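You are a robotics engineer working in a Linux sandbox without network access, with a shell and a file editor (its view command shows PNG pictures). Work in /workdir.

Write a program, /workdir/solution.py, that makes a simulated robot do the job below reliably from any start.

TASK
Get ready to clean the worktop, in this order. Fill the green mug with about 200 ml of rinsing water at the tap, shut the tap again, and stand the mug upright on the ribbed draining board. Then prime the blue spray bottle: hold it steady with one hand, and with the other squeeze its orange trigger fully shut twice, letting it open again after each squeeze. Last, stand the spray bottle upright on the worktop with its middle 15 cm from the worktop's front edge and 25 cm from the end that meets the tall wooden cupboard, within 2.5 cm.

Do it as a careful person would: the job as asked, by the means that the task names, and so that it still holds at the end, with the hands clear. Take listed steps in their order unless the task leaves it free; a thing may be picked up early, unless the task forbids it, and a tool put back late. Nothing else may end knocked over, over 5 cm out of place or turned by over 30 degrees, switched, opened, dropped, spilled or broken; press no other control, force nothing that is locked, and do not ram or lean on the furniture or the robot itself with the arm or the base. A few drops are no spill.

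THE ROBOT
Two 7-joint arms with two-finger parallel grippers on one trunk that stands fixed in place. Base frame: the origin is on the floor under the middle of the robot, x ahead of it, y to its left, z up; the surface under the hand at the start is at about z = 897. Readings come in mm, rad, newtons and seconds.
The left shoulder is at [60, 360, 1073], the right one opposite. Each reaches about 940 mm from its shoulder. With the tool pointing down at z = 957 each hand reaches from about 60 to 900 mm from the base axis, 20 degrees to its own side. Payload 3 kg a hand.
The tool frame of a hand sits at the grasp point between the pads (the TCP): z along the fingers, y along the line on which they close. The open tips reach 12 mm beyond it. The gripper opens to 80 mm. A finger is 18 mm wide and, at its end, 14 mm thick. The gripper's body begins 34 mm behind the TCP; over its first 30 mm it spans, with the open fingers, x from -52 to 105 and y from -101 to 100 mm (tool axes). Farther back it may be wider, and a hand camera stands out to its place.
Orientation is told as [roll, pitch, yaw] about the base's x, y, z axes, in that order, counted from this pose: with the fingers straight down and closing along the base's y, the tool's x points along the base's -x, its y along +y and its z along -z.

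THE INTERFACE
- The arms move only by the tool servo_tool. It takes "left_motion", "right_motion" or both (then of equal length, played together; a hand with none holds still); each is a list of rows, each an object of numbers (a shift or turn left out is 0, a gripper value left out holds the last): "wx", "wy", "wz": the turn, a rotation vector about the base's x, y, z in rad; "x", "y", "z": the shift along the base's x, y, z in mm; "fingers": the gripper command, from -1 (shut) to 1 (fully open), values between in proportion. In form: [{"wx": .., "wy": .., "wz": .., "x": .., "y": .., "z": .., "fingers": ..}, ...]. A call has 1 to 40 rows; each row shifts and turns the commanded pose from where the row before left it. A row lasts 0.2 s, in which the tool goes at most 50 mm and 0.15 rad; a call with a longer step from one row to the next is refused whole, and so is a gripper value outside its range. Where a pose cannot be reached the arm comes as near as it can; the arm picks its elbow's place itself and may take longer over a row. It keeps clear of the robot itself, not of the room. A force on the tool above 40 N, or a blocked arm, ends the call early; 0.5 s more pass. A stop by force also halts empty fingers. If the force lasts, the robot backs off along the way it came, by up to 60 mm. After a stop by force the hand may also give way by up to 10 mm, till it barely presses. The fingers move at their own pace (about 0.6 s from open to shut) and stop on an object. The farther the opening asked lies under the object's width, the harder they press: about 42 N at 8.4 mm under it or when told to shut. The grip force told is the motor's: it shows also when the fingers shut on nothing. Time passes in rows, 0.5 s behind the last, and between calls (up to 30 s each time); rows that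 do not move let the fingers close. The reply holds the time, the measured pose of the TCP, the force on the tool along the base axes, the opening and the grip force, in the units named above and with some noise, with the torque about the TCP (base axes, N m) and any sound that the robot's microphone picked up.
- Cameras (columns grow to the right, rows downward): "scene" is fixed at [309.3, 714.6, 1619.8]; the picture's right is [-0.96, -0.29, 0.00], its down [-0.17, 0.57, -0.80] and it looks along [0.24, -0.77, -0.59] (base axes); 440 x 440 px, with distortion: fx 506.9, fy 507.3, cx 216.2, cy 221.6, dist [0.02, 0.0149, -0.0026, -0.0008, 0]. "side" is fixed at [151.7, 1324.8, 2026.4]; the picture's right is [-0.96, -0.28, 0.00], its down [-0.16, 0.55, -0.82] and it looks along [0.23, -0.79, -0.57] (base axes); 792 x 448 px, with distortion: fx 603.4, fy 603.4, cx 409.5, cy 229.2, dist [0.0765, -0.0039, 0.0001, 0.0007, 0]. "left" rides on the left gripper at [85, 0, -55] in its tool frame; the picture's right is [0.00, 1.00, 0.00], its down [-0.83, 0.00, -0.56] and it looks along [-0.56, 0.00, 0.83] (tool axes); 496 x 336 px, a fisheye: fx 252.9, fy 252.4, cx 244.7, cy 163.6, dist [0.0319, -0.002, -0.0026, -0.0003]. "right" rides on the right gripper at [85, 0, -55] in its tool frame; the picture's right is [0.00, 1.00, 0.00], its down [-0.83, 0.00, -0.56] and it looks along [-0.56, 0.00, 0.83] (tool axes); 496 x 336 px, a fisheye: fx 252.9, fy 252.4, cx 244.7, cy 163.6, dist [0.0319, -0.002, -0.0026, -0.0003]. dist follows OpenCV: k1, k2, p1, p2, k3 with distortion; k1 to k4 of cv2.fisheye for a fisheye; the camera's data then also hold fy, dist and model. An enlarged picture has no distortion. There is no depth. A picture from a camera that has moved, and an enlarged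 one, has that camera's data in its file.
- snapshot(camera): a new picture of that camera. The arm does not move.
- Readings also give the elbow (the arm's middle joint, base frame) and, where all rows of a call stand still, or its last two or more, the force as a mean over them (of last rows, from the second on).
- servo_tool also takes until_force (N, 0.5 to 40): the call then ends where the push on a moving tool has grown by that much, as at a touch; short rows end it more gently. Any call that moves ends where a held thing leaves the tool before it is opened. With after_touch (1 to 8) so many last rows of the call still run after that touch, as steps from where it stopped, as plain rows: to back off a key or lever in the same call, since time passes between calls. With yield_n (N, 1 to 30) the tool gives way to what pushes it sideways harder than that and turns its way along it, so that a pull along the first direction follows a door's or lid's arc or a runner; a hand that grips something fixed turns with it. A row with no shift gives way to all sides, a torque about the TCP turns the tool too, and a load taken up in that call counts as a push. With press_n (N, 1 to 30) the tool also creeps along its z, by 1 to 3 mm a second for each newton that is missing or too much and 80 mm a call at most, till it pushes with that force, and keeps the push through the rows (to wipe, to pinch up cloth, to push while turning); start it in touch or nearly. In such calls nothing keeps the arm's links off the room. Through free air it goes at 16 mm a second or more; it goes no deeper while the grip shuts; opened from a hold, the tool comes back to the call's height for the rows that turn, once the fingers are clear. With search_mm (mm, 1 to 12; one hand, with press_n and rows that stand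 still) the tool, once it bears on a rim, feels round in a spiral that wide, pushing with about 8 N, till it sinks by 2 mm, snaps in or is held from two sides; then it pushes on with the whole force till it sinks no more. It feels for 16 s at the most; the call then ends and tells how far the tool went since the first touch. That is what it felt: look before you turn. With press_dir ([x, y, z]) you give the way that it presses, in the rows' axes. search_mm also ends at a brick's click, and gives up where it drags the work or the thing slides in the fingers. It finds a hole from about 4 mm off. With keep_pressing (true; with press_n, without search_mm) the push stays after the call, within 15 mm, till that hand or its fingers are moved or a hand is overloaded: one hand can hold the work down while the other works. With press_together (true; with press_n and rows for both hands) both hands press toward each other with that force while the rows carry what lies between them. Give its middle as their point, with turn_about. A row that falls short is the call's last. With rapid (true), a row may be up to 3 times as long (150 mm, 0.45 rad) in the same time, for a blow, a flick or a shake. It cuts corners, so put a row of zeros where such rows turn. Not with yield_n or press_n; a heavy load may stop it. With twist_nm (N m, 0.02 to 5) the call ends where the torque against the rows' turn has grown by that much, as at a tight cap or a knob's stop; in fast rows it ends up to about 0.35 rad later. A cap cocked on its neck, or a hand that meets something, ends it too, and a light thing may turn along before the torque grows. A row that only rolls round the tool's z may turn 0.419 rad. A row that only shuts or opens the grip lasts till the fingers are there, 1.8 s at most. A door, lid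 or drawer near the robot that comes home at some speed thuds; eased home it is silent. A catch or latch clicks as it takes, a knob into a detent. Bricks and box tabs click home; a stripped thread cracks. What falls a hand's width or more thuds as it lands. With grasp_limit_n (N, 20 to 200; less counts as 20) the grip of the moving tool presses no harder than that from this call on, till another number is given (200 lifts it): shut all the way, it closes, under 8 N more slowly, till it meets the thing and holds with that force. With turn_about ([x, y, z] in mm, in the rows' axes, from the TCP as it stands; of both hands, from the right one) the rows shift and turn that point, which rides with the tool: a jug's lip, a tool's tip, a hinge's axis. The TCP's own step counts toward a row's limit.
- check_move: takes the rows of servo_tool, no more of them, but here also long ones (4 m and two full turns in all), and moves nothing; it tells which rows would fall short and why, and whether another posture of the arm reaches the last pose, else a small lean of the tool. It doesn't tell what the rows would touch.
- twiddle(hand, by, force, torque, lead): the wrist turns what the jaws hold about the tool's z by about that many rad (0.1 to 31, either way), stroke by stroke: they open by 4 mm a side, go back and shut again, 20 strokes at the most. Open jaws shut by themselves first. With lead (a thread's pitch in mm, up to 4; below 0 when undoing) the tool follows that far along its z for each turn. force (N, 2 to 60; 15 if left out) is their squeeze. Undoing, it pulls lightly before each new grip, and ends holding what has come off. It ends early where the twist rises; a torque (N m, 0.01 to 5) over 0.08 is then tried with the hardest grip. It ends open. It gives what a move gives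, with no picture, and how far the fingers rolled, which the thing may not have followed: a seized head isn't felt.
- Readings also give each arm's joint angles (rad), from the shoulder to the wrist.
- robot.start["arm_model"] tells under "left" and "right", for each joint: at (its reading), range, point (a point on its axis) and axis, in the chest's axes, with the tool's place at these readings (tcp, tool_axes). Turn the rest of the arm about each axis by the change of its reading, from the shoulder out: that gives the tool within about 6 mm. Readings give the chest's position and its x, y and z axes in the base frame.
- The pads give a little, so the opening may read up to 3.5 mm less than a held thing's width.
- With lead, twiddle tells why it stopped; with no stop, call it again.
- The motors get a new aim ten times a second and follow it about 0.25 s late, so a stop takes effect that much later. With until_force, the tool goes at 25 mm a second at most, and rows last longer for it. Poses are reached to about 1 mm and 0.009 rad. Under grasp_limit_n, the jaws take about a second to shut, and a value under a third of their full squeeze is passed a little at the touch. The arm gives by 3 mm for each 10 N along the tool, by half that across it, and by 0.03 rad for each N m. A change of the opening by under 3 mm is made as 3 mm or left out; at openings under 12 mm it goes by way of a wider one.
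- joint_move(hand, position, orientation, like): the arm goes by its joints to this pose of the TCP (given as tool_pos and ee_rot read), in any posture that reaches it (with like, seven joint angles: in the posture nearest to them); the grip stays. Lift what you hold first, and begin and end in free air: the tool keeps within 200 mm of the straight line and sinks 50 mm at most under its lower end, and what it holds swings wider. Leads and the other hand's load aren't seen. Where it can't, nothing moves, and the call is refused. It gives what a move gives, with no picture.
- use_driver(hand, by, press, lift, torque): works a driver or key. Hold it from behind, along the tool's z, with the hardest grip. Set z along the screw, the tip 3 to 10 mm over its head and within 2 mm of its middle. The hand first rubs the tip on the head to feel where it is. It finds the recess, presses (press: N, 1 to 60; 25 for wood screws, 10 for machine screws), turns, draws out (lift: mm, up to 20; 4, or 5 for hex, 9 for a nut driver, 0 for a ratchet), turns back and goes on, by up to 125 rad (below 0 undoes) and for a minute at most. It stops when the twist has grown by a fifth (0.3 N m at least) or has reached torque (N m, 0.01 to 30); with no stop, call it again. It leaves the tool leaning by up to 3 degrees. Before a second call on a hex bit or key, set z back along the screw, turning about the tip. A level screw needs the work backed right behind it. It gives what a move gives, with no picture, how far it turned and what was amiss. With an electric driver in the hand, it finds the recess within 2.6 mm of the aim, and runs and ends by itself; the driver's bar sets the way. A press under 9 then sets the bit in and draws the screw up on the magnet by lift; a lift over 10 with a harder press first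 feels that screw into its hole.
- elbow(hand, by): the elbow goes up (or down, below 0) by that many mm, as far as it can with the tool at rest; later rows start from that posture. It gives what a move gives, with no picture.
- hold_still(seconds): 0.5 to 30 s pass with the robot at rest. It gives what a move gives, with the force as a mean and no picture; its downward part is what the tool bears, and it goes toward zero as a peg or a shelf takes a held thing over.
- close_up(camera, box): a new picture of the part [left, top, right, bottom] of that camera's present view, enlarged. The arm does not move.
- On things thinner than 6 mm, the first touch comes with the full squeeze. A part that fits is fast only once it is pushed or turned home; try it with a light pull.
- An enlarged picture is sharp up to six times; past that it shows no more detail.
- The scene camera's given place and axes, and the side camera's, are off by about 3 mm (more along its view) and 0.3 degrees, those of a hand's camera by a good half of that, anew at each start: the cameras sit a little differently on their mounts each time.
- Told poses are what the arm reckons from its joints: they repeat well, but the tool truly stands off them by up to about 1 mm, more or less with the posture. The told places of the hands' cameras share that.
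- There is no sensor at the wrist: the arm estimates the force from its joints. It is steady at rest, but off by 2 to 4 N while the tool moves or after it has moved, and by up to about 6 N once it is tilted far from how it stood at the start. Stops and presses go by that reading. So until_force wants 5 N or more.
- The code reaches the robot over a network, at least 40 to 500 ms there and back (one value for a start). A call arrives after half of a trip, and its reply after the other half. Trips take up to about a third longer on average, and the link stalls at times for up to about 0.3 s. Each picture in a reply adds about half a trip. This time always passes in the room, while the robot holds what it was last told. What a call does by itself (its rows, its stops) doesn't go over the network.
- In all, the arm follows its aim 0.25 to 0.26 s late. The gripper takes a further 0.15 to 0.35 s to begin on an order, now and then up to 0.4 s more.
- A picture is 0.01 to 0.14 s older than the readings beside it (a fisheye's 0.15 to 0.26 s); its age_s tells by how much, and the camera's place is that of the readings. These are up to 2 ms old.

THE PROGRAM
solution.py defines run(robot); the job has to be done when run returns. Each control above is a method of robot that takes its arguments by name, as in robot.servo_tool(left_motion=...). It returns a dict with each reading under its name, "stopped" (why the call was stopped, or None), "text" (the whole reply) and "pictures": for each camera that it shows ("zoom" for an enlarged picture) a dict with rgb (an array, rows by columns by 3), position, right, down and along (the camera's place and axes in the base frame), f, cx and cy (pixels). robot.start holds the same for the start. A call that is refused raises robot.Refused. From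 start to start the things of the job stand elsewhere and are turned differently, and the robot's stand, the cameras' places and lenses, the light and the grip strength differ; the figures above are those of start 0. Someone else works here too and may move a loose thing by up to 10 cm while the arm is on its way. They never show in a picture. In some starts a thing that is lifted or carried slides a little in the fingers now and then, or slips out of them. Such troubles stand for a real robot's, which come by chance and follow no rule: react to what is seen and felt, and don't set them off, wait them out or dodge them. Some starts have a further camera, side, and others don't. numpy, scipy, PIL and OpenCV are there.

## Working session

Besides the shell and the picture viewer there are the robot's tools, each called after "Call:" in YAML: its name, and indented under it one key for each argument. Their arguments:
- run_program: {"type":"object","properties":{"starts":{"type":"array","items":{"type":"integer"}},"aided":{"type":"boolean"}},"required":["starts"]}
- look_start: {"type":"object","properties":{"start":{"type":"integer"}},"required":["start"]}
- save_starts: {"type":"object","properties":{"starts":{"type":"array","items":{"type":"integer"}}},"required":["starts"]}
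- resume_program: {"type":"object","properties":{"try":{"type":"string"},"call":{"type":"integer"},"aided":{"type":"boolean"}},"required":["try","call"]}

Start 0 reads:
clock: 0.0
left_tool_pos: [480.2, 72.3, 1250.5]
left_ee_rot: [0.0, 0.0, 0.001]
left_contact_force: [0.0, 0.0, 0.0]
left_torque: [0.0, 0.0, 0.0]
left_gripper_width: 80.0
left_gripper_force: 0.1
left_joint angles: [0.475, -0.155, 0.113, 1.784, 0.017, 1.511, 0.588]
left_elbow: [83.9, 337.0, 1398.2]
right_tool_pos: [532.0, -326.3, 1261.4]
right_ee_rot: [0.0, 0.0, 0.0]
right_contact_force: [0.0, 0.0, 0.0]
right_torque: [0.0, 0.0, 0.0]
right_gripper_width: 80.0
right_gripper_force: 0.1
right_joint angles: [-0.014, -0.26, 0.072, 1.866, 0.019, 1.536, 0.056]
right_elbow: [58.0, -354.0, 1400.1]
chest position: [-0.1, -0.1, 1073.0]
chest axes: [[1.0, 0.0, 0.0], [0.0, 1.0, 0.0], [0.0, 0.0, 1.0]]
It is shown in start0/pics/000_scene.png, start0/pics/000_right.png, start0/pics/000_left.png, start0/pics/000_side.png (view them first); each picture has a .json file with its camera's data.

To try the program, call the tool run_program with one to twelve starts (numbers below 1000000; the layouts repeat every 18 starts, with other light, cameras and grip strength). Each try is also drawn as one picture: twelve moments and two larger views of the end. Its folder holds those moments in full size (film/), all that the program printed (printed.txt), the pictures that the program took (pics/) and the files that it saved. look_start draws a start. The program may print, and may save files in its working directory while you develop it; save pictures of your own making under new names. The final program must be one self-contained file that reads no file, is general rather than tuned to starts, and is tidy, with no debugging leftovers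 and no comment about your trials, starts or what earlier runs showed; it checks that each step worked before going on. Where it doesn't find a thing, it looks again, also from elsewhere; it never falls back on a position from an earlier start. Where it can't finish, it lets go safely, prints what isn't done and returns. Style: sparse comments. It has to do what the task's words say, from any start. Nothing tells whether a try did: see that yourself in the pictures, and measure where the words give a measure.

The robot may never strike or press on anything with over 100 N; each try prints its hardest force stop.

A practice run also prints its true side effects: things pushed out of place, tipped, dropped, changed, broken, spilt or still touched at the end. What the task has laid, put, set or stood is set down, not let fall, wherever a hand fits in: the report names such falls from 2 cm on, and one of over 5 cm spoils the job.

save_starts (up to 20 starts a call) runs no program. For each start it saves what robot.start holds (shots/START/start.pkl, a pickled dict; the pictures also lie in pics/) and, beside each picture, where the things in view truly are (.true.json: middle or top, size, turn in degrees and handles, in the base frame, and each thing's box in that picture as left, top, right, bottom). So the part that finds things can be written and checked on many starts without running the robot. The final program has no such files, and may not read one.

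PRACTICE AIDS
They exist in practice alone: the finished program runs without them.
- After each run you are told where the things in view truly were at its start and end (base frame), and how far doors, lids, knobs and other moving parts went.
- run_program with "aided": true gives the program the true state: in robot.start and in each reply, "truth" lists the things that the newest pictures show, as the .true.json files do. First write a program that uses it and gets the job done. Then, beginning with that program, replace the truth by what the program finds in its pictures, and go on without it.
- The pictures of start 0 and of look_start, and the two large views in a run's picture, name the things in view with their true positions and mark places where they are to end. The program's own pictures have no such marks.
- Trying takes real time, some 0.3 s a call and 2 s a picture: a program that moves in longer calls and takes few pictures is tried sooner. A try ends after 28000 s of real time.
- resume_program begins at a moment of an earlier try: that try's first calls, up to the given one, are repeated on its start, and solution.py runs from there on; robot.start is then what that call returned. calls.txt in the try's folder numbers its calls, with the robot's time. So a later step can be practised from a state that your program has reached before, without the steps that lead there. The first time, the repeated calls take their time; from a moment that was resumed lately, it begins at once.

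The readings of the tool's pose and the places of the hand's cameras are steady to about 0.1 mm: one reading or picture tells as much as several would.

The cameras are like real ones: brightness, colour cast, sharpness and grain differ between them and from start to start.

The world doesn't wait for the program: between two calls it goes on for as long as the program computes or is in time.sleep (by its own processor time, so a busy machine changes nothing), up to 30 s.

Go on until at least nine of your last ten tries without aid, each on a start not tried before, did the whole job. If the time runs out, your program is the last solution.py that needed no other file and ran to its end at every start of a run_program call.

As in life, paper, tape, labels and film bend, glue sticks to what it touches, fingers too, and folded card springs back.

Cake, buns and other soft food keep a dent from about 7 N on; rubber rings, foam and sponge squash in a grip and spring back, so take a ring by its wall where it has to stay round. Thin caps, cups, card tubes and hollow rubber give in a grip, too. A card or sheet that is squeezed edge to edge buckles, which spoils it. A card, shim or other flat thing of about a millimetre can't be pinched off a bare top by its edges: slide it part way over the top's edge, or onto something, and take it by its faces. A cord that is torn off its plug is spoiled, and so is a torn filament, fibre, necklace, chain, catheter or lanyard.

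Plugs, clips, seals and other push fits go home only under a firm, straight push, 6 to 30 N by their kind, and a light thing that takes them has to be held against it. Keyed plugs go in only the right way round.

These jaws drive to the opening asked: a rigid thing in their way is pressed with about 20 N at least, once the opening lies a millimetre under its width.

```bash
cd /workdir; ls -laR . | head -50; cat start0/pics/*.json; nproc; free -g; python3 -c "import cv2, scipy, numpy; print(cv2.__version__, scipy.__version__, numpy.__version__)"; pip list 2>/dev/null
```

```text
.:
total 16
drwxr-xr-x  4 agent agent 4096 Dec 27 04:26 .
drwxr-xr-x 22 root  root  4096 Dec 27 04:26 ..
drwxr-xr-x  2 agent agent 4096 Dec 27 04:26 pics
drwxr-xr-x  3 agent agent 4096 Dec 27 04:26 start0

./pics:
total 8
drwxr-xr-x 2 agent agent 4096 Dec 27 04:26 .
drwxr-xr-x 4 agent agent 4096 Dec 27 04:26 ..

./start0:
total 12
drwxr-xr-x 3 agent agent 4096 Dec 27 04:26 .
drwxr-xr-x 4 agent agent 4096 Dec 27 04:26 ..
drwxr-xr-x 2 agent agent 4096 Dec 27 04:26 pics

./start0/pics:
total 1344
drwxr-xr-x 2 agent agent   4096 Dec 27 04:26 .
drwxr-xr-x 3 agent agent   4096 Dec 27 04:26 ..
-rw-r--r-- 1 agent agent    269 Jan  1  1970 000_left.json
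-rw-r--r-- 1 agent agent 284950 Jan  1  1970 000_left.png
-rw-r--r-- 1 agent agent    269 Jan  1  1970 000_right.json
-rw-r--r-- 1 agent agent 278251 Jan  1  1970 000_right.png
-rw-r--r-- 1 agent agent    272 Jan  1  1970 000_scene.json
-rw-r--r-- 1 agent agent 304430 Jan  1  1970 000_scene.png
-rw-r--r-- 1 agent agent    276 Jan  1  1970 000_side.json
-rw-r--r-- 1 agent agent 477101 Jan  1  1970 000_side.png
{"position": [395.0, 71.1, 1306.0], "right": [-0.0022, 1.0, 0.0003], "down": [0.8269, 0.0016, 0.5625], "along": [0.5625, 0.0015, -0.8269], "f": 252.9, "cx": 244.7, "cy": 163.6, "fy": 252.4, "dist": [0.0319, -0.002, -0.0026, -0.0003], "model": "fisheye", "age_s": 0.234}{"position": [447.0, -326.3, 1315.8], "right": [-0.0011, 1.0, 0.0008], "down": [0.8271, 0.0005, 0.562], "along": [0.562, 0.0013, -0.8271], "f": 252.9, "cx": 244.7, "cy": 163.6, "fy": 252.4, "dist": [0.0319, -0.002, -0.0026, -0.0003], "model": "fisheye", "age_s": 0.229}{"position": [309.3, 714.6, 1619.8], "right": [-0.9561, -0.2932, 0.0], "down": [-0.1742, 0.568, -0.8044], "along": [0.2358, -0.769, -0.5941], "f": 506.9, "cx": 216.2, "cy": 221.6, "fy": 507.3, "dist": [0.02, 0.0149, -0.0026, -0.0008, 0], "model": "radial", "age_s": 0.101}{"position": [151.7, 1324.8, 2026.4], "right": [-0.9592, -0.2828, 0.0], "down": [-0.1607, 0.5451, -0.8228], "along": [0.2327, -0.7892, -0.5683], "f": 603.4, "cx": 409.5, "cy": 229.2, "fy": 603.4, "dist": [0.0765, -0.0039, 0.0001, 0.0007, 0], "model": "radial", "age_s": 0.109}2
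               total        used        free      shared  buff/cache   available
Mem:               3           0           3           0           0           3
Swap:              0           0           0
4.12.0 1.16.1 2.3.5
```

View /workdir/start0/pics/000_scene.png

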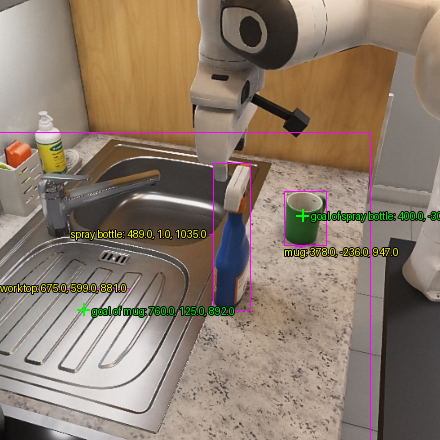

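View /workdir/start0/pics/000_side.png

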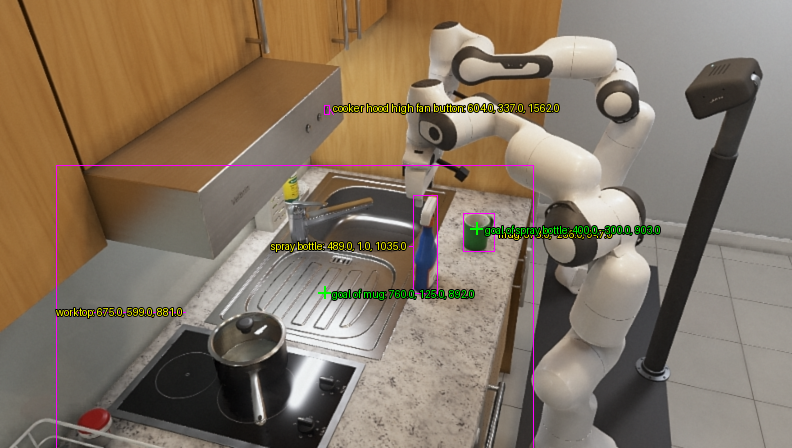

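View /workdir/start0/pics/000_left.png

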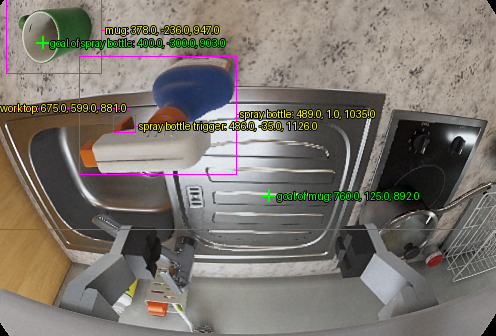

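View /workdir/start0/pics/000_right.png

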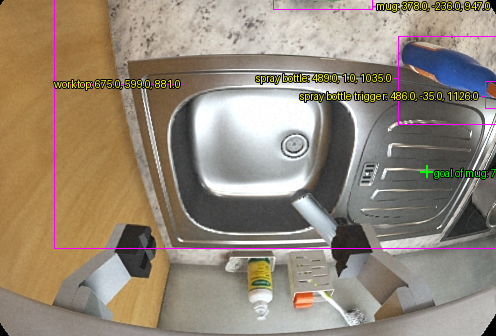

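Call:
save_starts:
  starts: [0,1,2,3,4,5,6,7,8,9,10,11,12,13,14,15,16,17]

```text
shots/0: start.pkl, pics/000_scene.true.json, pics/000_right.true.json, pics/000_left.true.json, pics/000_side.true.json
shots/1: start.pkl, pics/000_scene.true.json, pics/000_right.true.json, pics/000_left.true.json, pics/000_side.true.json
shots/2: start.pkl, pics/000_scene.true.json, pics/000_right.true.json, pics/000_left.true.json, pics/000_side.true.json
shots/3: start.pkl, pics/000_scene.true.json, pics/000_right.true.json, pics/000_left.true.json, pics/000_side.true.json
shots/4: start.pkl, pics/000_scene.true.json, pics/000_right.true.json, pics/000_left.true.json, pics/000_side.true.json
shots/5: start.pkl, pics/000_scene.true.json, pics/000_right.true.json, pics/000_left.true.json, pics/000_side.true.json
shots/6: start.pkl, pics/000_scene.true.json, pics/000_right.true.json, pics/000_left.true.json, pics/000_side.true.json
shots/7: start.pkl, pics/000_scene.true.json, pics/000_right.true.json, pics/000_left.true.json, pics/000_side.true.json
shots/8: start.pkl, pics/000_scene.true.json, pics/000_right.true.json, pics/000_left.true.json, pics/000_side.true.json
shots/9: start.pkl, pics/000_scene.true.json, pics/000_right.true.json, pics/000_left.true.json, pics/000_side.true.json
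shots/10: start.pkl, pics/000_scene.true.json, pics/000_right.true.json, pics/000_left.true.json, pics/000_side.true.json
shots/11: start.pkl, pics/000_scene.true.json, pics/000_right.true.json, pics/000_left.true.json, pics/000_side.true.json
shots/12: start.pkl, pics/000_scene.true.json, pics/000_right.true.json, pics/000_left.true.json, pics/000_side.true.json
shots/13: start.pkl, pics/000_scene.true.json, pics/000_right.true.json, pics/000_left.true.json, pics/000_side.true.json
shots/14: start.pkl, pics/000_scene.true.json, pics/000_right.true.json, pics/000_left.true.json, pics/000_side.true.json
shots/15: start.pkl, pics/000_scene.true.json, pics/000_right.true.json, pics/000_left.true.json, pics/000_side.true.json
shots/16: start.pkl, pics/000_scene.true.json, pics/000_right.true.json, pics/000_left.true.json, pics/000_side.true.json
shots/17: start.pkl, pics/000_scene.true.json, pics/000_right.true.json, pics/000_left.true.json, pics/000_side.true.json
```

```bash
cd /workdir; ls shots/0 shots/0/pics; for f in shots/0/pics/*.true.json; do echo $f; cat $f; echo; done; python3 -c "
import pickle
s=pickle.load(open('shots/0/start.pkl','rb'))
for k,v in s.items():
    if k=='pictures':
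        for c,p in v.items(): print(c,{a:(b if a!='rgb' else b.shape) for a,b in p.items()})
    else: print(k,repr(v))
"
```

```text
shots/0:
pics
start.pkl

shots/0/pics:
000_left.json
000_left.png
000_left.true.json
000_right.json
000_right.png
000_right.true.json
000_scene.json
000_scene.png
000_scene.true.json
000_side.json
000_side.png
000_side.true.json
shots/0/pics/000_left.true.json
{"time_s": 0.0, "things": [{"name": "mug", "centre": [378.0, -236.0, 947.0], "size": [116.0, 78.0, 95.0], "yaw": -123.0, "tilt": 0, "foot_top_z": [900.0, 995.0], "handles": [[349.0, -281.0, 955.0]], "box": [6, -10, 101, 73]}, {"name": "draining board", "top": [760.0, 125.0, 892.0], "size": [240.0, 260.0], "yaw": -90.0}, {"name": "spray bottle", "centre": [489.0, 1.0, 1035.0], "size": [111.0, 58.0, 270.0], "yaw": 90.0, "tilt": 2, "foot_top_z": [900.0, 1171.0], "box": [79, 56, 236, 174]}, {"name": "spray bottle trigger", "centre": [486.0, -35.0, 1126.0], "handles": [[486.0, -42.0, 1120.0]], "moves": "turns", "axis": [1.0, 0.0, 0.03], "pivot": [485.0, -31.0, 1148.0], "now": -0.0, "shut_open": [0.0, 20.0], "box": [113, 115, 135, 132]}, {"name": "worktop", "centre": [675.0, 599.0, 881.0], "size": [2303.0, 850.0, 38.0], "yaw": -90.0, "tilt": 0, "foot_top_z": [862.0, 900.0], "box": [-46, -4, 536, 229]}, {"name": "cooker hood high fan button", "centre": [604.0, 337.0, 1562.0], "handles": [[602.0, 337.0, 1562.0]], "moves": "slides", "axis": [1.0, 0.0, 0.0], "now": -0.0, "shut_open": [0.0, 2.0]}]}
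shots/0/pics/000_right.true.json
{"time_s": 0.0, "things": [{"name": "mug", "centre": [378.0, -236.0, 947.0], "size": [116.0, 78.0, 95.0], "yaw": -123.0, "tilt": 0, "foot_top_z": [900.0, 995.0], "handles": [[349.0, -281.0, 955.0]], "box": [273, -67, 372, 9]}, {"name": "draining board", "top": [760.0, 125.0, 892.0], "size": [240.0, 260.0], "yaw": -90.0}, {"name": "spray bottle", "centre": [489.0, 1.0, 1035.0], "size": [111.0, 58.0, 270.0], "yaw": 90.0, "tilt": 2, "foot_top_z": [900.0, 1171.0], "box": [398, 36, 539, 124]}, {"name": "spray bottle trigger", "centre": [486.0, -35.0, 1126.0], "handles": [[486.0, -42.0, 1120.0]], "moves": "turns", "axis": [1.0, 0.0, 0.03], "pivot": [485.0, -31.0, 1148.0], "now": -0.0, "shut_open": [0.0, 20.0], "box": [485, 81, 519, 108]}, {"name": "worktop", "centre": [675.0, 599.0, 881.0], "size": [2303.0, 850.0, 38.0], "yaw": -90.0, "tilt": 0, "foot_top_z": [862.0, 900.0], "box": [54, -84, 537, 248]}, {"name": "cooker hood high fan button", "centre": [604.0, 337.0, 1562.0], "handles": [[602.0, 337.0, 1562.0]], "moves": "slides", "axis": [1.0, 0.0, 0.0], "now": -0.0, "shut_open": [0.0, 2.0]}]}
shots/0/pics/000_scene.true.json
{"time_s": 0.0, "things": [{"name": "mug", "centre": [378.0, -236.0, 947.0], "size": [116.0, 78.0, 95.0], "yaw": -123.0, "tilt": 0, "foot_top_z": [900.0, 995.0], "handles": [[349.0, -281.0, 955.0]], "box": [284, 191, 326, 245]}, {"name": "draining board", "top": [760.0, 125.0, 892.0], "size": [240.0, 260.0], "yaw": -90.0}, {"name": "spray bottle", "centre": [489.0, 1.0, 1035.0], "size": [111.0, 58.0, 270.0], "yaw": 90.0, "tilt": 2, "foot_top_z": [900.0, 1171.0], "box": [213, 163, 250, 310]}, {"name": "spray bottle trigger", "centre": [486.0, -35.0, 1126.0], "handles": [[486.0, -42.0, 1120.0]], "moves": "turns", "axis": [1.0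, 0.0, 0.03], "pivot": [485.0, -31.0, 1148.0], "now": -0.0, "shut_open": [0.0, 20.0]}, {"name": "worktop", "centre": [675.0, 599.0, 881.0], "size": [2303.0, 850.0, 38.0], "yaw": -90.0, "tilt": 0, "foot_top_z": [862.0, 900.0], "box": [-11, 132, 370, 448]}, {"name": "cooker hood high fan button", "centre": [604.0, 337.0, 1562.0], "handles": [[602.0, 337.0, 1562.0]], "moves": "slides", "axis": [1.0, 0.0, 0.0], "now": -0.0, "shut_open": [0.0, 2.0]}]}
shots/0/pics/000_side.true.json
{"time_s": 0.0, "things": [{"name": "mug", "centre": [378.0, -236.0, 947.0], "size": [116.0, 78.0, 95.0], "yaw": -123.0, "tilt": 0, "foot_top_z": [900.0, 995.0], "handles": [[349.0, -281.0, 955.0]], "box": [463, 213, 494, 251]}, {"name": "draining board", "top": [760.0, 125.0, 892.0], "size": [240.0, 260.0], "yaw": -90.0}, {"name": "spray bottle", "centre": [489.0, 1.0, 1035.0], "size": [111.0, 58.0, 270.0], "yaw": 90.0, "tilt": 2, "foot_top_z": [900.0, 1171.0], "box": [413, 195, 437, 293]}, {"name": "spray bottle trigger", "centre": [486.0, -35.0, 1126.0], "handles": [[486.0, -42.0, 1120.0]], "moves": "turns", "axis": [1.0, 0.0, 0.03], "pivot": [485.0, -31.0, 1148.0], "now": -0.0, "shut_open": [0.0, 20.0]}, {"name": "worktop", "centre": [675.0, 599.0, 881.0], "size": [2303.0, 850.0, 38.0], "yaw": -90.0, "tilt": 0, "foot_top_z": [862.0, 900.0], "box": [56, 165, 533, 465]}, {"name": "cooker hood high fan button", "centre": [604.0, 337.0, 1562.0], "handles": [[602.0, 337.0, 1562.0]], "moves": "slides", "axis": [1.0, 0.0, 0.0], "now": -0.0, "shut_open": [0.0, 2.0], "box": [324, 105, 329, 114]}]}
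stopped None
text 'clock: 0.0\nleft_tool_pos: [480.2, 72.3, 1250.5]\nleft_ee_rot: [0.0, 0.0, 0.001]\nleft_contact_force: [0.0, 0.0, 0.0]\nleft_torque: [0.0, 0.0, 0.0]\nleft_gripper_width: 80.0\nleft_gripper_force: 0.1\nleft_joint angles: [0.475, -0.155, 0.113, 1.784, 0.017, 1.511, 0.588]\nleft_elbow: [83.9, 337.0, 1398.2]\nright_tool_pos: [532.0, -326.3, 1261.4]\nright_ee_rot: [0.0, 0.0, 0.0]\nright_contact_force: [0.0, 0.0, 0.0]\nright_torque: [0.0, 0.0, 0.0]\nright_gripper_width: 80.0\nright_gripper_force: 0.1\nright_joint angles: [-0.014, -0.26, 0.072, 1.866, 0.019, 1.536, 0.056]\nright_elbow: [58.0, -354.0, 1400.1]\nchest position: [-0.1, -0.1, 1073.0]\nchest axes: [[1.0, 0.0, 0.0], [0.0, 1.0, 0.0], [0.0, 0.0, 1.0]]'
clock 0.0
left_tool_pos [480.2, 72.3, 1250.5]
left_ee_rot [0.0, 0.0, 0.001]
left_contact_force [0.0, 0.0, 0.0]
left_torque [0.0, 0.0, 0.0]
left_gripper_width 80.0
left_gripper_force 0.1
left_joint angles [0.475, -0.155, 0.113, 1.784, 0.017, 1.511, 0.588]
left_elbow [83.9, 337.0, 1398.2]
right_tool_pos [532.0, -326.3, 1261.4]
right_ee_rot [0.0, 0.0, 0.0]
right_contact_force [0.0, 0.0, 0.0]
right_torque [0.0, 0.0, 0.0]
right_gripper_width 80.0
right_gripper_force 0.1
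right_joint angles [-0.014, -0.26, 0.072, 1.866, 0.019, 1.536, 0.056]
right_elbow [58.0, -354.0, 1400.1]
chest position [-0.1, -0.1, 1073.0]
chest axes [[1.0, 0.0, 0.0], [0.0, 1.0, 0.0], [0.0, 0.0, 1.0]]
scene {'position': array([ 309.3,  714.6, 1619.8]), 'right': array([-0.9561, -0.2932,  0.    ]), 'down': array([-0.1742,  0.568 , -0.8044]), 'along': array([ 0.2358, -0.769 , -0.5941]), 'f': 506.9, 'cx': 216.2, 'cy': 221.6, 'fy': 507.3, 'dist': array([ 0.02  ,  0.0149, -0.0026, -0.0008,  0.    ]), 'model': 'radial', 'age_s': 0.101, 'rgb': (440, 440, 3)}
right {'position': array([ 447. , -326.3, 1315.8]), 'right': array([-1.1e-03,  1.0e+00,  8.0e-04]), 'down': array([8.271e-01, 5.000e-04, 5.620e-01]), 'along': array([ 0.562 ,  0.0013, -0.8271]), 'f': 252.9, 'cx': 244.7, 'cy': 163.6, 'fy': 252.4, 'dist': array([ 0.0319, -0.002 , -0.0026, -0.0003]), 'model': 'fisheye', 'age_s': 0.229, 'rgb': (336, 496, 3)}
left {'position': array([ 395. ,   71.1, 1306. ]), 'right': array([-2.2e-03,  1.0e+00,  3.0e-04]), 'down': array([0.8269, 0.0016, 0.5625]), 'along': array([ 0.5625,  0.0015, -0.8269]), 'f': 252.9, 'cx': 244.7, 'cy': 163.6, 'fy': 252.4, 'dist': array([ 0.0319, -0.002 , -0.0026, -0.0003]), 'model': 'fisheye', 'age_s': 0.234, 'rgb': (336, 496, 3)}
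side {'position': array([ 151.7, 1324.8, 2026.4]), 'right': array([-0.9592, -0.2828,  0.    ]), 'down': array([-0.1607,  0.5451, -0.8228]), 'along': array([ 0.2327, -0.7892, -0.5683]), 'f': 603.4, 'cx': 409.5, 'cy': 229.2, 'fy': 603.4, 'dist': array([ 0.0765, -0.0039,  0.0001,  0.0007,  0.    ]), 'model': 'radial', 'age_s': 0.109, 'rgb': (448, 792, 3)}
arm_model {'left': {'at': [0.47525, -0.15516, 0.11345, 1.78408, 0.01763, 1.51093, 0.58748], 'range': [[-2.86234, 2.86234], [-1.72788, 1.72788], [-2.86234, 2.86234], [0.10472, 3.03687], [-2.86234, 2.86234], [-0.57596, 3.12414], [-3.64774, 2.07694]], 'point': [[60.0, 360.0, 0.0], [60.0, 360.0, 0.0], [16.6, 382.3, 312.2], [84.3, 337.0, 324.9], [406.9, 120.9, 384.5], [406.9, 120.9, 384.5], [480.2, 72.2, 277.6]], 'axis': [[0.0, 0.0, -1.0], [0.4576, 0.8892, 0.0], [0.1374, -0.0707, -0.988], [0.5542, 0.8322, 0.0175], [-0.8315, 0.5524, 0.0591], [0.5534, 0.8329, -0.0001], [-0.0004, 0.0005, 1.0]], 'slides': [False, False, False, False, False, False, False], 'tcp': [480.3, 72.2, 177.6], 'tool_axes': [[-1.0, -0.0011, -0.0004], [-0.0011, 1.0, -0.0005], [0.0004, -0.0005, -1.0]]}, 'right': {'at': [-0.01361, -0.2604, 0.07191, 1.86558, 0.01868, 1.53606, 0.05533], 'range': [[-2.86234, 2.86234], [-1.72788, 1.72788], [-2.86234, 2.86234], [0.10472, 3.03687], [-2.86234, 2.86234], [-0.57596, 3.12414], [-3.64774, 2.07694]], 'point': [[60.0, -360.0, 0.0], [60.0, -360.0, 0.0], [-21.3, -358.9, 305.4], [58.2, -354.0, 326.5], [444.2, -331.2, 395.5], [444.2, -331.2, 395.5], [532.1, -326.3, 288.4]], 'axis': [[0.0, 0.0, 1.0], [0.0136, 0.9999, 0.0], [-0.2574, 0.0035, 0.9663], [-0.0559, 0.9983, -0.0185], [0.9979, 0.0552, -0.0351], [-0.0553, 0.9985, 0.0001], [-0.0004, 0.0001, -1.0]], 'slides': [False, False, False, False, False, False, False], 'tcp': [532.0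, -326.3, 188.4], 'tool_axes': [[-1.0, 0.0001, 0.0004], [0.0001, 1.0, 0.0001], [-0.0004, 0.0001, -1.0]]}}
```

```bash
cd /workdir; mkdir -p dev view; cat > dev/montage.py <<'E'
import pickle, numpy as np, cv2
for cam,cols in (('scene',3),('left',3),('right',3)):
    for part in range(2):
        ims=[]
        for i in range(part*9,part*9+9):
            s=pickle.load(open(f'shots/{i}/start.pkl','rb'))
            im=s['pictures'][cam]['rgb'][:,:,::-1].copy()
            cv2.putText(im,str(i),(10,25),0,0.8,(0,0,255),2)
            ims.append(im)
        h=max(i.shape[0] for i in ims); w=max(i.shape[1] for i in ims)
        ims=[cv2.copyMakeBorder(i,0,h-i.shape[0],0,w-i.shape[1],0) for i in ims]
        cv2.imwrite(f'view/m_{cam}{part}.png',np.vstack([np.hstack(ims[r*cols:r*cols+cols]) for r in range(3)]))
E
python3 dev/montage.py
```

```text
(no output)
```

View /workdir/view/m_scene0.png

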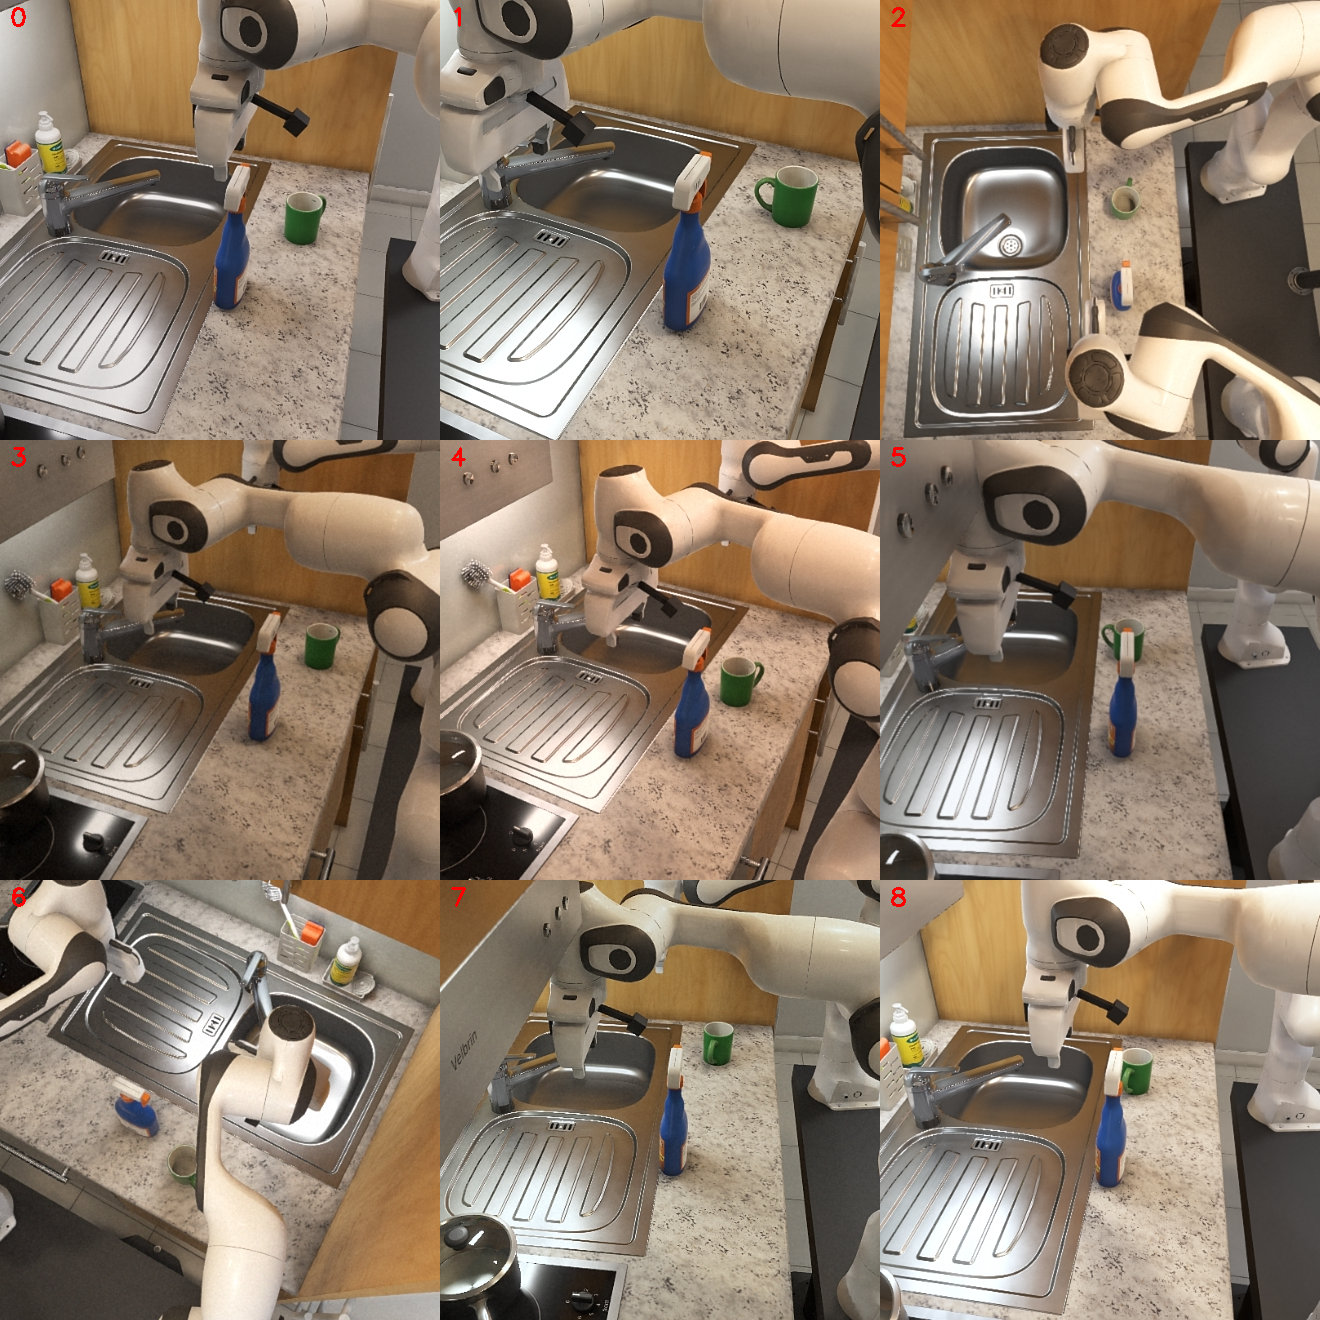

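View /workdir/view/m_scene1.png

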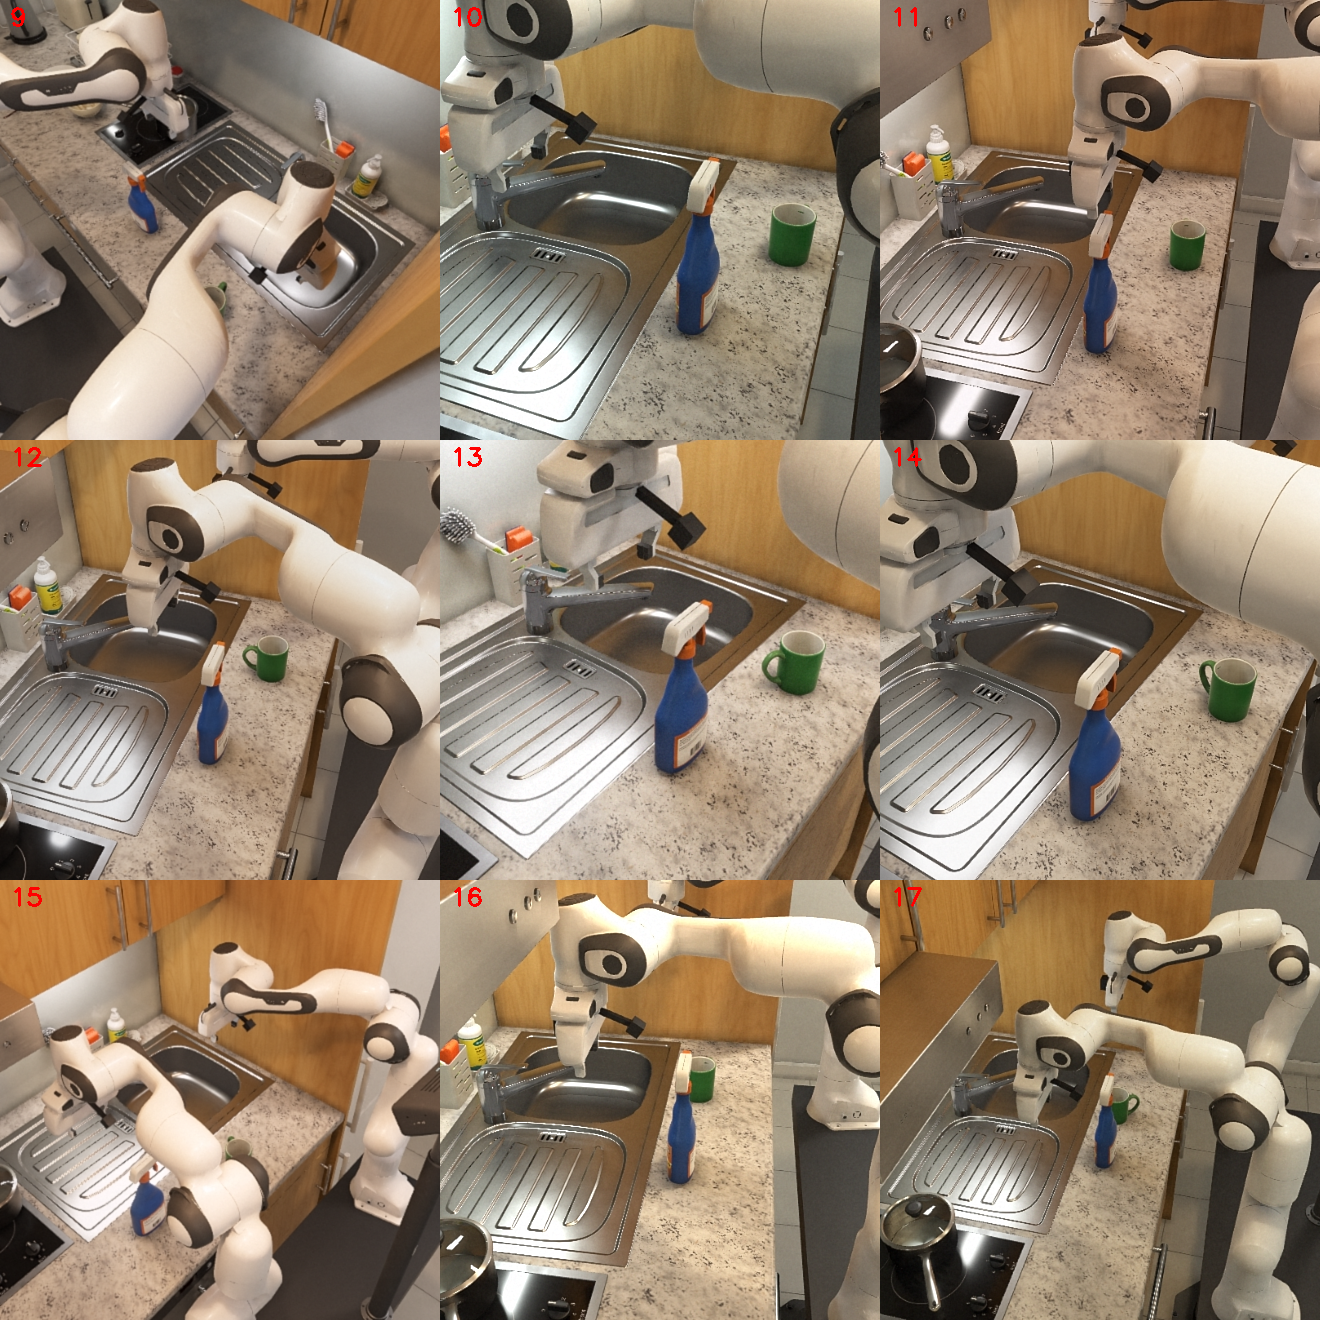

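```bash
cd /workdir; cat > dev/truths.py <<'E'
import pickle, json, glob,sys
for i in map(int,sys.argv[1:]):
    s=pickle.load(open(f'shots/{i}/start.pkl','rb'))
    T={}
    for f in glob.glob(f'shots/{i}/pics/*.true.json'):
        for t in json.load(open(f))['things']: T[t['name']]=t
    m=T['mug'];b=T['spray bottle'];w=T['worktop'];d=T['draining board']
    print(i,'mug',m['centre'],m['size'],m['yaw'],'| bot',b['centre'],b['size'],b['yaw'],'trig',T.get('spray bottle trigger',{}).get('handles'),'| wt',w['centre'],w['size'][:2],w['yaw'],'| dr',d['top'],d['yaw'],[k for k in T if k not in('mug','spray bottle','worktop','draining board','spray bottle trigger')], list(s['pictures']))
E
python3 dev/truths.py $(seq 0 17)
```

```text
0 mug [378.0, -236.0, 947.0] [116.0, 78.0, 95.0] -123.0 | bot [489.0, 1.0, 1035.0] [111.0, 58.0, 270.0] 90.0 trig [[486.0, -42.0, 1120.0]] | wt [675.0, 599.0, 881.0] [2303.0, 850.0] -90.0 | dr [760.0, 125.0, 892.0] -90.0 ['cooker hood high fan button'] ['scene', 'right', 'left', 'side']
1 mug [390.0, -181.0, 947.0] [116.0, 78.0, 95.0] 15.0 | bot [460.0, 133.0, 1035.0] [111.0, 58.0, 270.0] 90.0 trig [[460.0, 90.0, 1120.0]] | wt [675.0, 698.0, 881.0] [2303.0, 850.0] -90.0 | dr [760.0, 225.0, 892.0] -90.0 ['saucepan lid', 'cooker hood high fan button', 'front ring knob', 'tap lever', 'saucepan', 'tap temperature dome'] ['scene', 'right', 'left', 'side']
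2 mug [407.0, -240.0, 947.0] [116.0, 78.0, 95.0] -105.0 | bot [433.0, 20.0, 1035.0] [111.0, 58.0, 270.0] 90.0 trig [[433.0, -23.0, 1120.0]] | wt [675.0, 648.0, 881.0] [2303.0, 850.0] -90.0 | dr [760.0, 175.0, 892.0] -90.0 [] ['scene', 'right', 'left', 'side']
3 mug [364.0, -190.0, 947.0] [116.0, 78.0, 95.0] -116.0 | bot [428.0, 121.0, 1035.0] [111.0, 58.0, 270.0] 90.0 trig [[428.0, 78.0, 1120.0]] | wt [675.0, 699.0, 881.0] [2303.0, 850.0] -90.0 | dr [760.0, 225.0, 892.0] -90.0 ['tap lever', 'cooker hood high fan button', 'saucepan lid', 'tap temperature dome', 'front ring knob', 'cooker hood low fan button', 'tap spout'] ['scene', 'right', 'left', 'side']
4 mug [400.0, -83.0, 947.0] [116.0, 78.0, 95.0] -125.0 | bot [442.0, 119.0, 1035.0] [111.0, 58.0, 270.0] 90.0 trig [[442.0, 76.0, 1120.0]] | wt [675.0, 649.0, 881.0] [2303.0, 850.0] -90.0 | dr [760.0, 175.0, 892.0] -90.0 ['cooker hood high fan button', 'cooker hood low fan button', 'front ring knob', 'cooker hood light button', 'saucepan lid'] ['scene', 'right', 'left', 'side']
5 mug [452.0, -132.0, 947.0] [116.0, 78.0, 95.0] -19.0 | bot [447.0, 157.0, 1035.0] [111.0, 58.0, 270.0] 90.0 trig [[447.0, 114.0, 1120.0]] | wt [675.0, 699.0, 881.0] [2303.0, 850.0] -90.0 | dr [760.0, 225.0, 892.0] -90.0 ['cooker hood high fan button', 'cooker hood low fan button', 'cooker hood light button', 'saucepan lid', 'tap lever'] ['scene', 'right', 'left', 'side']
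6 mug [373.0, -97.0, 947.0] [116.0, 78.0, 95.0] -122.0 | bot [431.0, 78.0, 1035.0] [111.0, 58.0, 270.0] 90.0 trig [[431.0, 35.0, 1120.0]] | wt [675.0, 699.0, 881.0] [2303.0, 850.0] -90.0 | dr [760.0, 225.0, 892.0] -90.0 ['tap lever'] ['scene', 'right', 'left', 'side']
7 mug [414.0, -239.0, 947.0] [116.0, 78.0, 95.0] 75.0 | bot [491.0, 161.0, 1035.0] [111.0, 58.0, 270.0] 90.0 trig [[491.0, 118.0, 1120.0]] | wt [675.0, 699.0, 881.0] [2303.0, 850.0] -90.0 | dr [760.0, 225.0, 892.0] -90.0 ['cooker hood high fan button', 'cooker hood low fan button', 'saucepan lid', 'cooker hood light button', 'front ring knob', 'tap lever', 'saucepan', 'tap spout'] ['scene', 'right', 'left', 'side']
8 mug [466.0, -178.0, 947.0] [116.0, 78.0, 95.0] 73.0 | bot [485.0, 103.0, 1035.0] [111.0, 58.0, 270.0] 90.0 trig None | wt [675.0, 698.0, 881.0] [2303.0, 850.0] -90.0 | dr [760.0, 225.0, 892.0] -90.0 ['tap lever', 'tap spout', 'tap temperature dome'] ['scene', 'right', 'left', 'side']
9 mug [396.0, -146.0, 947.0] [116.0, 78.0, 95.0] 15.0 | bot [430.0, 227.0, 1035.0] [111.0, 58.0, 270.0] 90.0 trig [[430.0, 184.0, 1120.0]] | wt [675.0, 699.0, 881.0] [2303.0, 850.0] -90.0 | dr [760.0, 225.0, 892.0] -90.0 ['cooker hood high fan button', 'cooker hood low fan button', 'cooker hood light button'] ['scene', 'right', 'left', 'side']
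10 mug [330.0, -152.0, 947.0] [116.0, 78.0, 95.0] -104.0 | bot [447.0, 82.0, 1035.0] [111.0, 58.0, 270.0] 90.0 trig [[447.0, 39.0, 1120.0]] | wt [675.0, 649.0, 881.0] [2303.0, 850.0] -90.0 | dr [760.0, 175.0, 892.0] -90.0 ['saucepan lid', 'cooker hood high fan button', 'tap lever', 'front ring knob', 'cooker hood low fan button', 'saucepan', 'tap temperature dome', 'cooker hood light button', 'tap spout'] ['scene', 'right', 'left', 'side']
11 mug [342.0, -27.0, 947.0] [116.0, 78.0, 95.0] -78.0 | bot [467.0, 279.0, 1035.0] [111.0, 58.0, 270.0] 90.0 trig [[467.0, 236.0, 1120.0]] | wt [675.0, 699.0, 881.0] [2303.0, 850.0] -90.0 | dr [760.0, 225.0, 892.0] -90.0 ['cooker hood high fan button', 'front ring knob', 'cooker hood low fan button'] ['scene', 'right', 'left', 'side']
12 mug [402.0, -171.0, 947.0] [116.0, 78.0, 95.0] 12.0 | bot [447.0, 112.0, 1035.0] [111.0, 58.0, 270.0] 90.0 trig [[447.0, 69.0, 1120.0]] | wt [675.0, 649.0, 881.0] [2303.0, 850.0] -90.0 | dr [760.0, 175.0, 892.0] -90.0 ['cooker hood high fan button', 'cooker hood low fan button'] ['scene', 'right', 'left', 'side']
13 mug [413.0, -182.0, 947.0] [116.0, 78.0, 95.0] 55.0 | bot [469.0, 82.0, 1035.0] [111.0, 58.0, 270.0] 90.0 trig [[469.0, 39.0, 1120.0]] | wt [675.0, 649.0, 881.0] [2303.0, 850.0] -90.0 | dr [760.0, 175.0, 892.0] -90.0 ['cooker hood high fan button', 'cooker hood low fan button', 'cooker hood light button'] ['scene', 'right', 'left', 'side']
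14 mug [411.0, -135.0, 947.0] [116.0, 78.0, 95.0] -17.0 | bot [500.0, 182.0, 1035.0] [111.0, 58.0, 270.0] 90.0 trig [[500.0, 139.0, 1120.0]] | wt [725.0, 699.0, 881.0] [2303.0, 850.0] -90.0 | dr [810.0, 225.0, 892.0] -90.0 ['saucepan lid', 'front ring knob'] ['scene', 'right', 'left', 'side']
15 mug [389.0, -50.0, 947.0] [116.0, 78.0, 95.0] -29.0 | bot [437.0, 270.0, 1035.0] [111.0, 58.0, 270.0] 90.0 trig [[437.0, 227.0, 1120.0]] | wt [675.0, 699.0, 881.0] [2303.0, 850.0] -90.0 | dr [760.0, 225.0, 892.0] -90.0 ['cooker hood high fan button', 'cooker hood low fan button', 'cooker hood light button', 'saucepan lid', 'front ring knob', 'tap lever', 'tap spout', 'saucepan'] ['scene', 'right', 'left', 'side']
16 mug [434.0, -168.0, 947.0] [116.0, 78.0, 95.0] -111.0 | bot [452.0, 142.0, 1035.0] [111.0, 58.0, 270.0] 90.0 trig [[452.0, 99.0, 1120.0]] | wt [675.0, 699.0, 881.0] [2303.0, 850.0] -90.0 | dr [760.0, 225.0, 892.0] -90.0 ['tap lever', 'cooker hood high fan button', 'tap temperature dome', 'saucepan lid', 'tap spout', 'cooker hood low fan button', 'front ring knob'] ['scene', 'right', 'left', 'side']
17 mug [477.0, -123.0, 947.0] [116.0, 78.0, 95.0] -157.0 | bot [487.0, 62.0, 1035.0] [111.0, 58.0, 270.0] 90.0 trig [[487.0, 19.0, 1120.0]] | wt [725.0, 648.0, 881.0] [2303.0, 850.0] -90.0 | dr [810.0, 175.0, 892.0] -90.0 ['cooker hood high fan button', 'front ring knob', 'cooker hood low fan button', 'saucepan lid', 'cooker hood light button', 'saucepan'] ['scene', 'right', 'left', 'side']
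```

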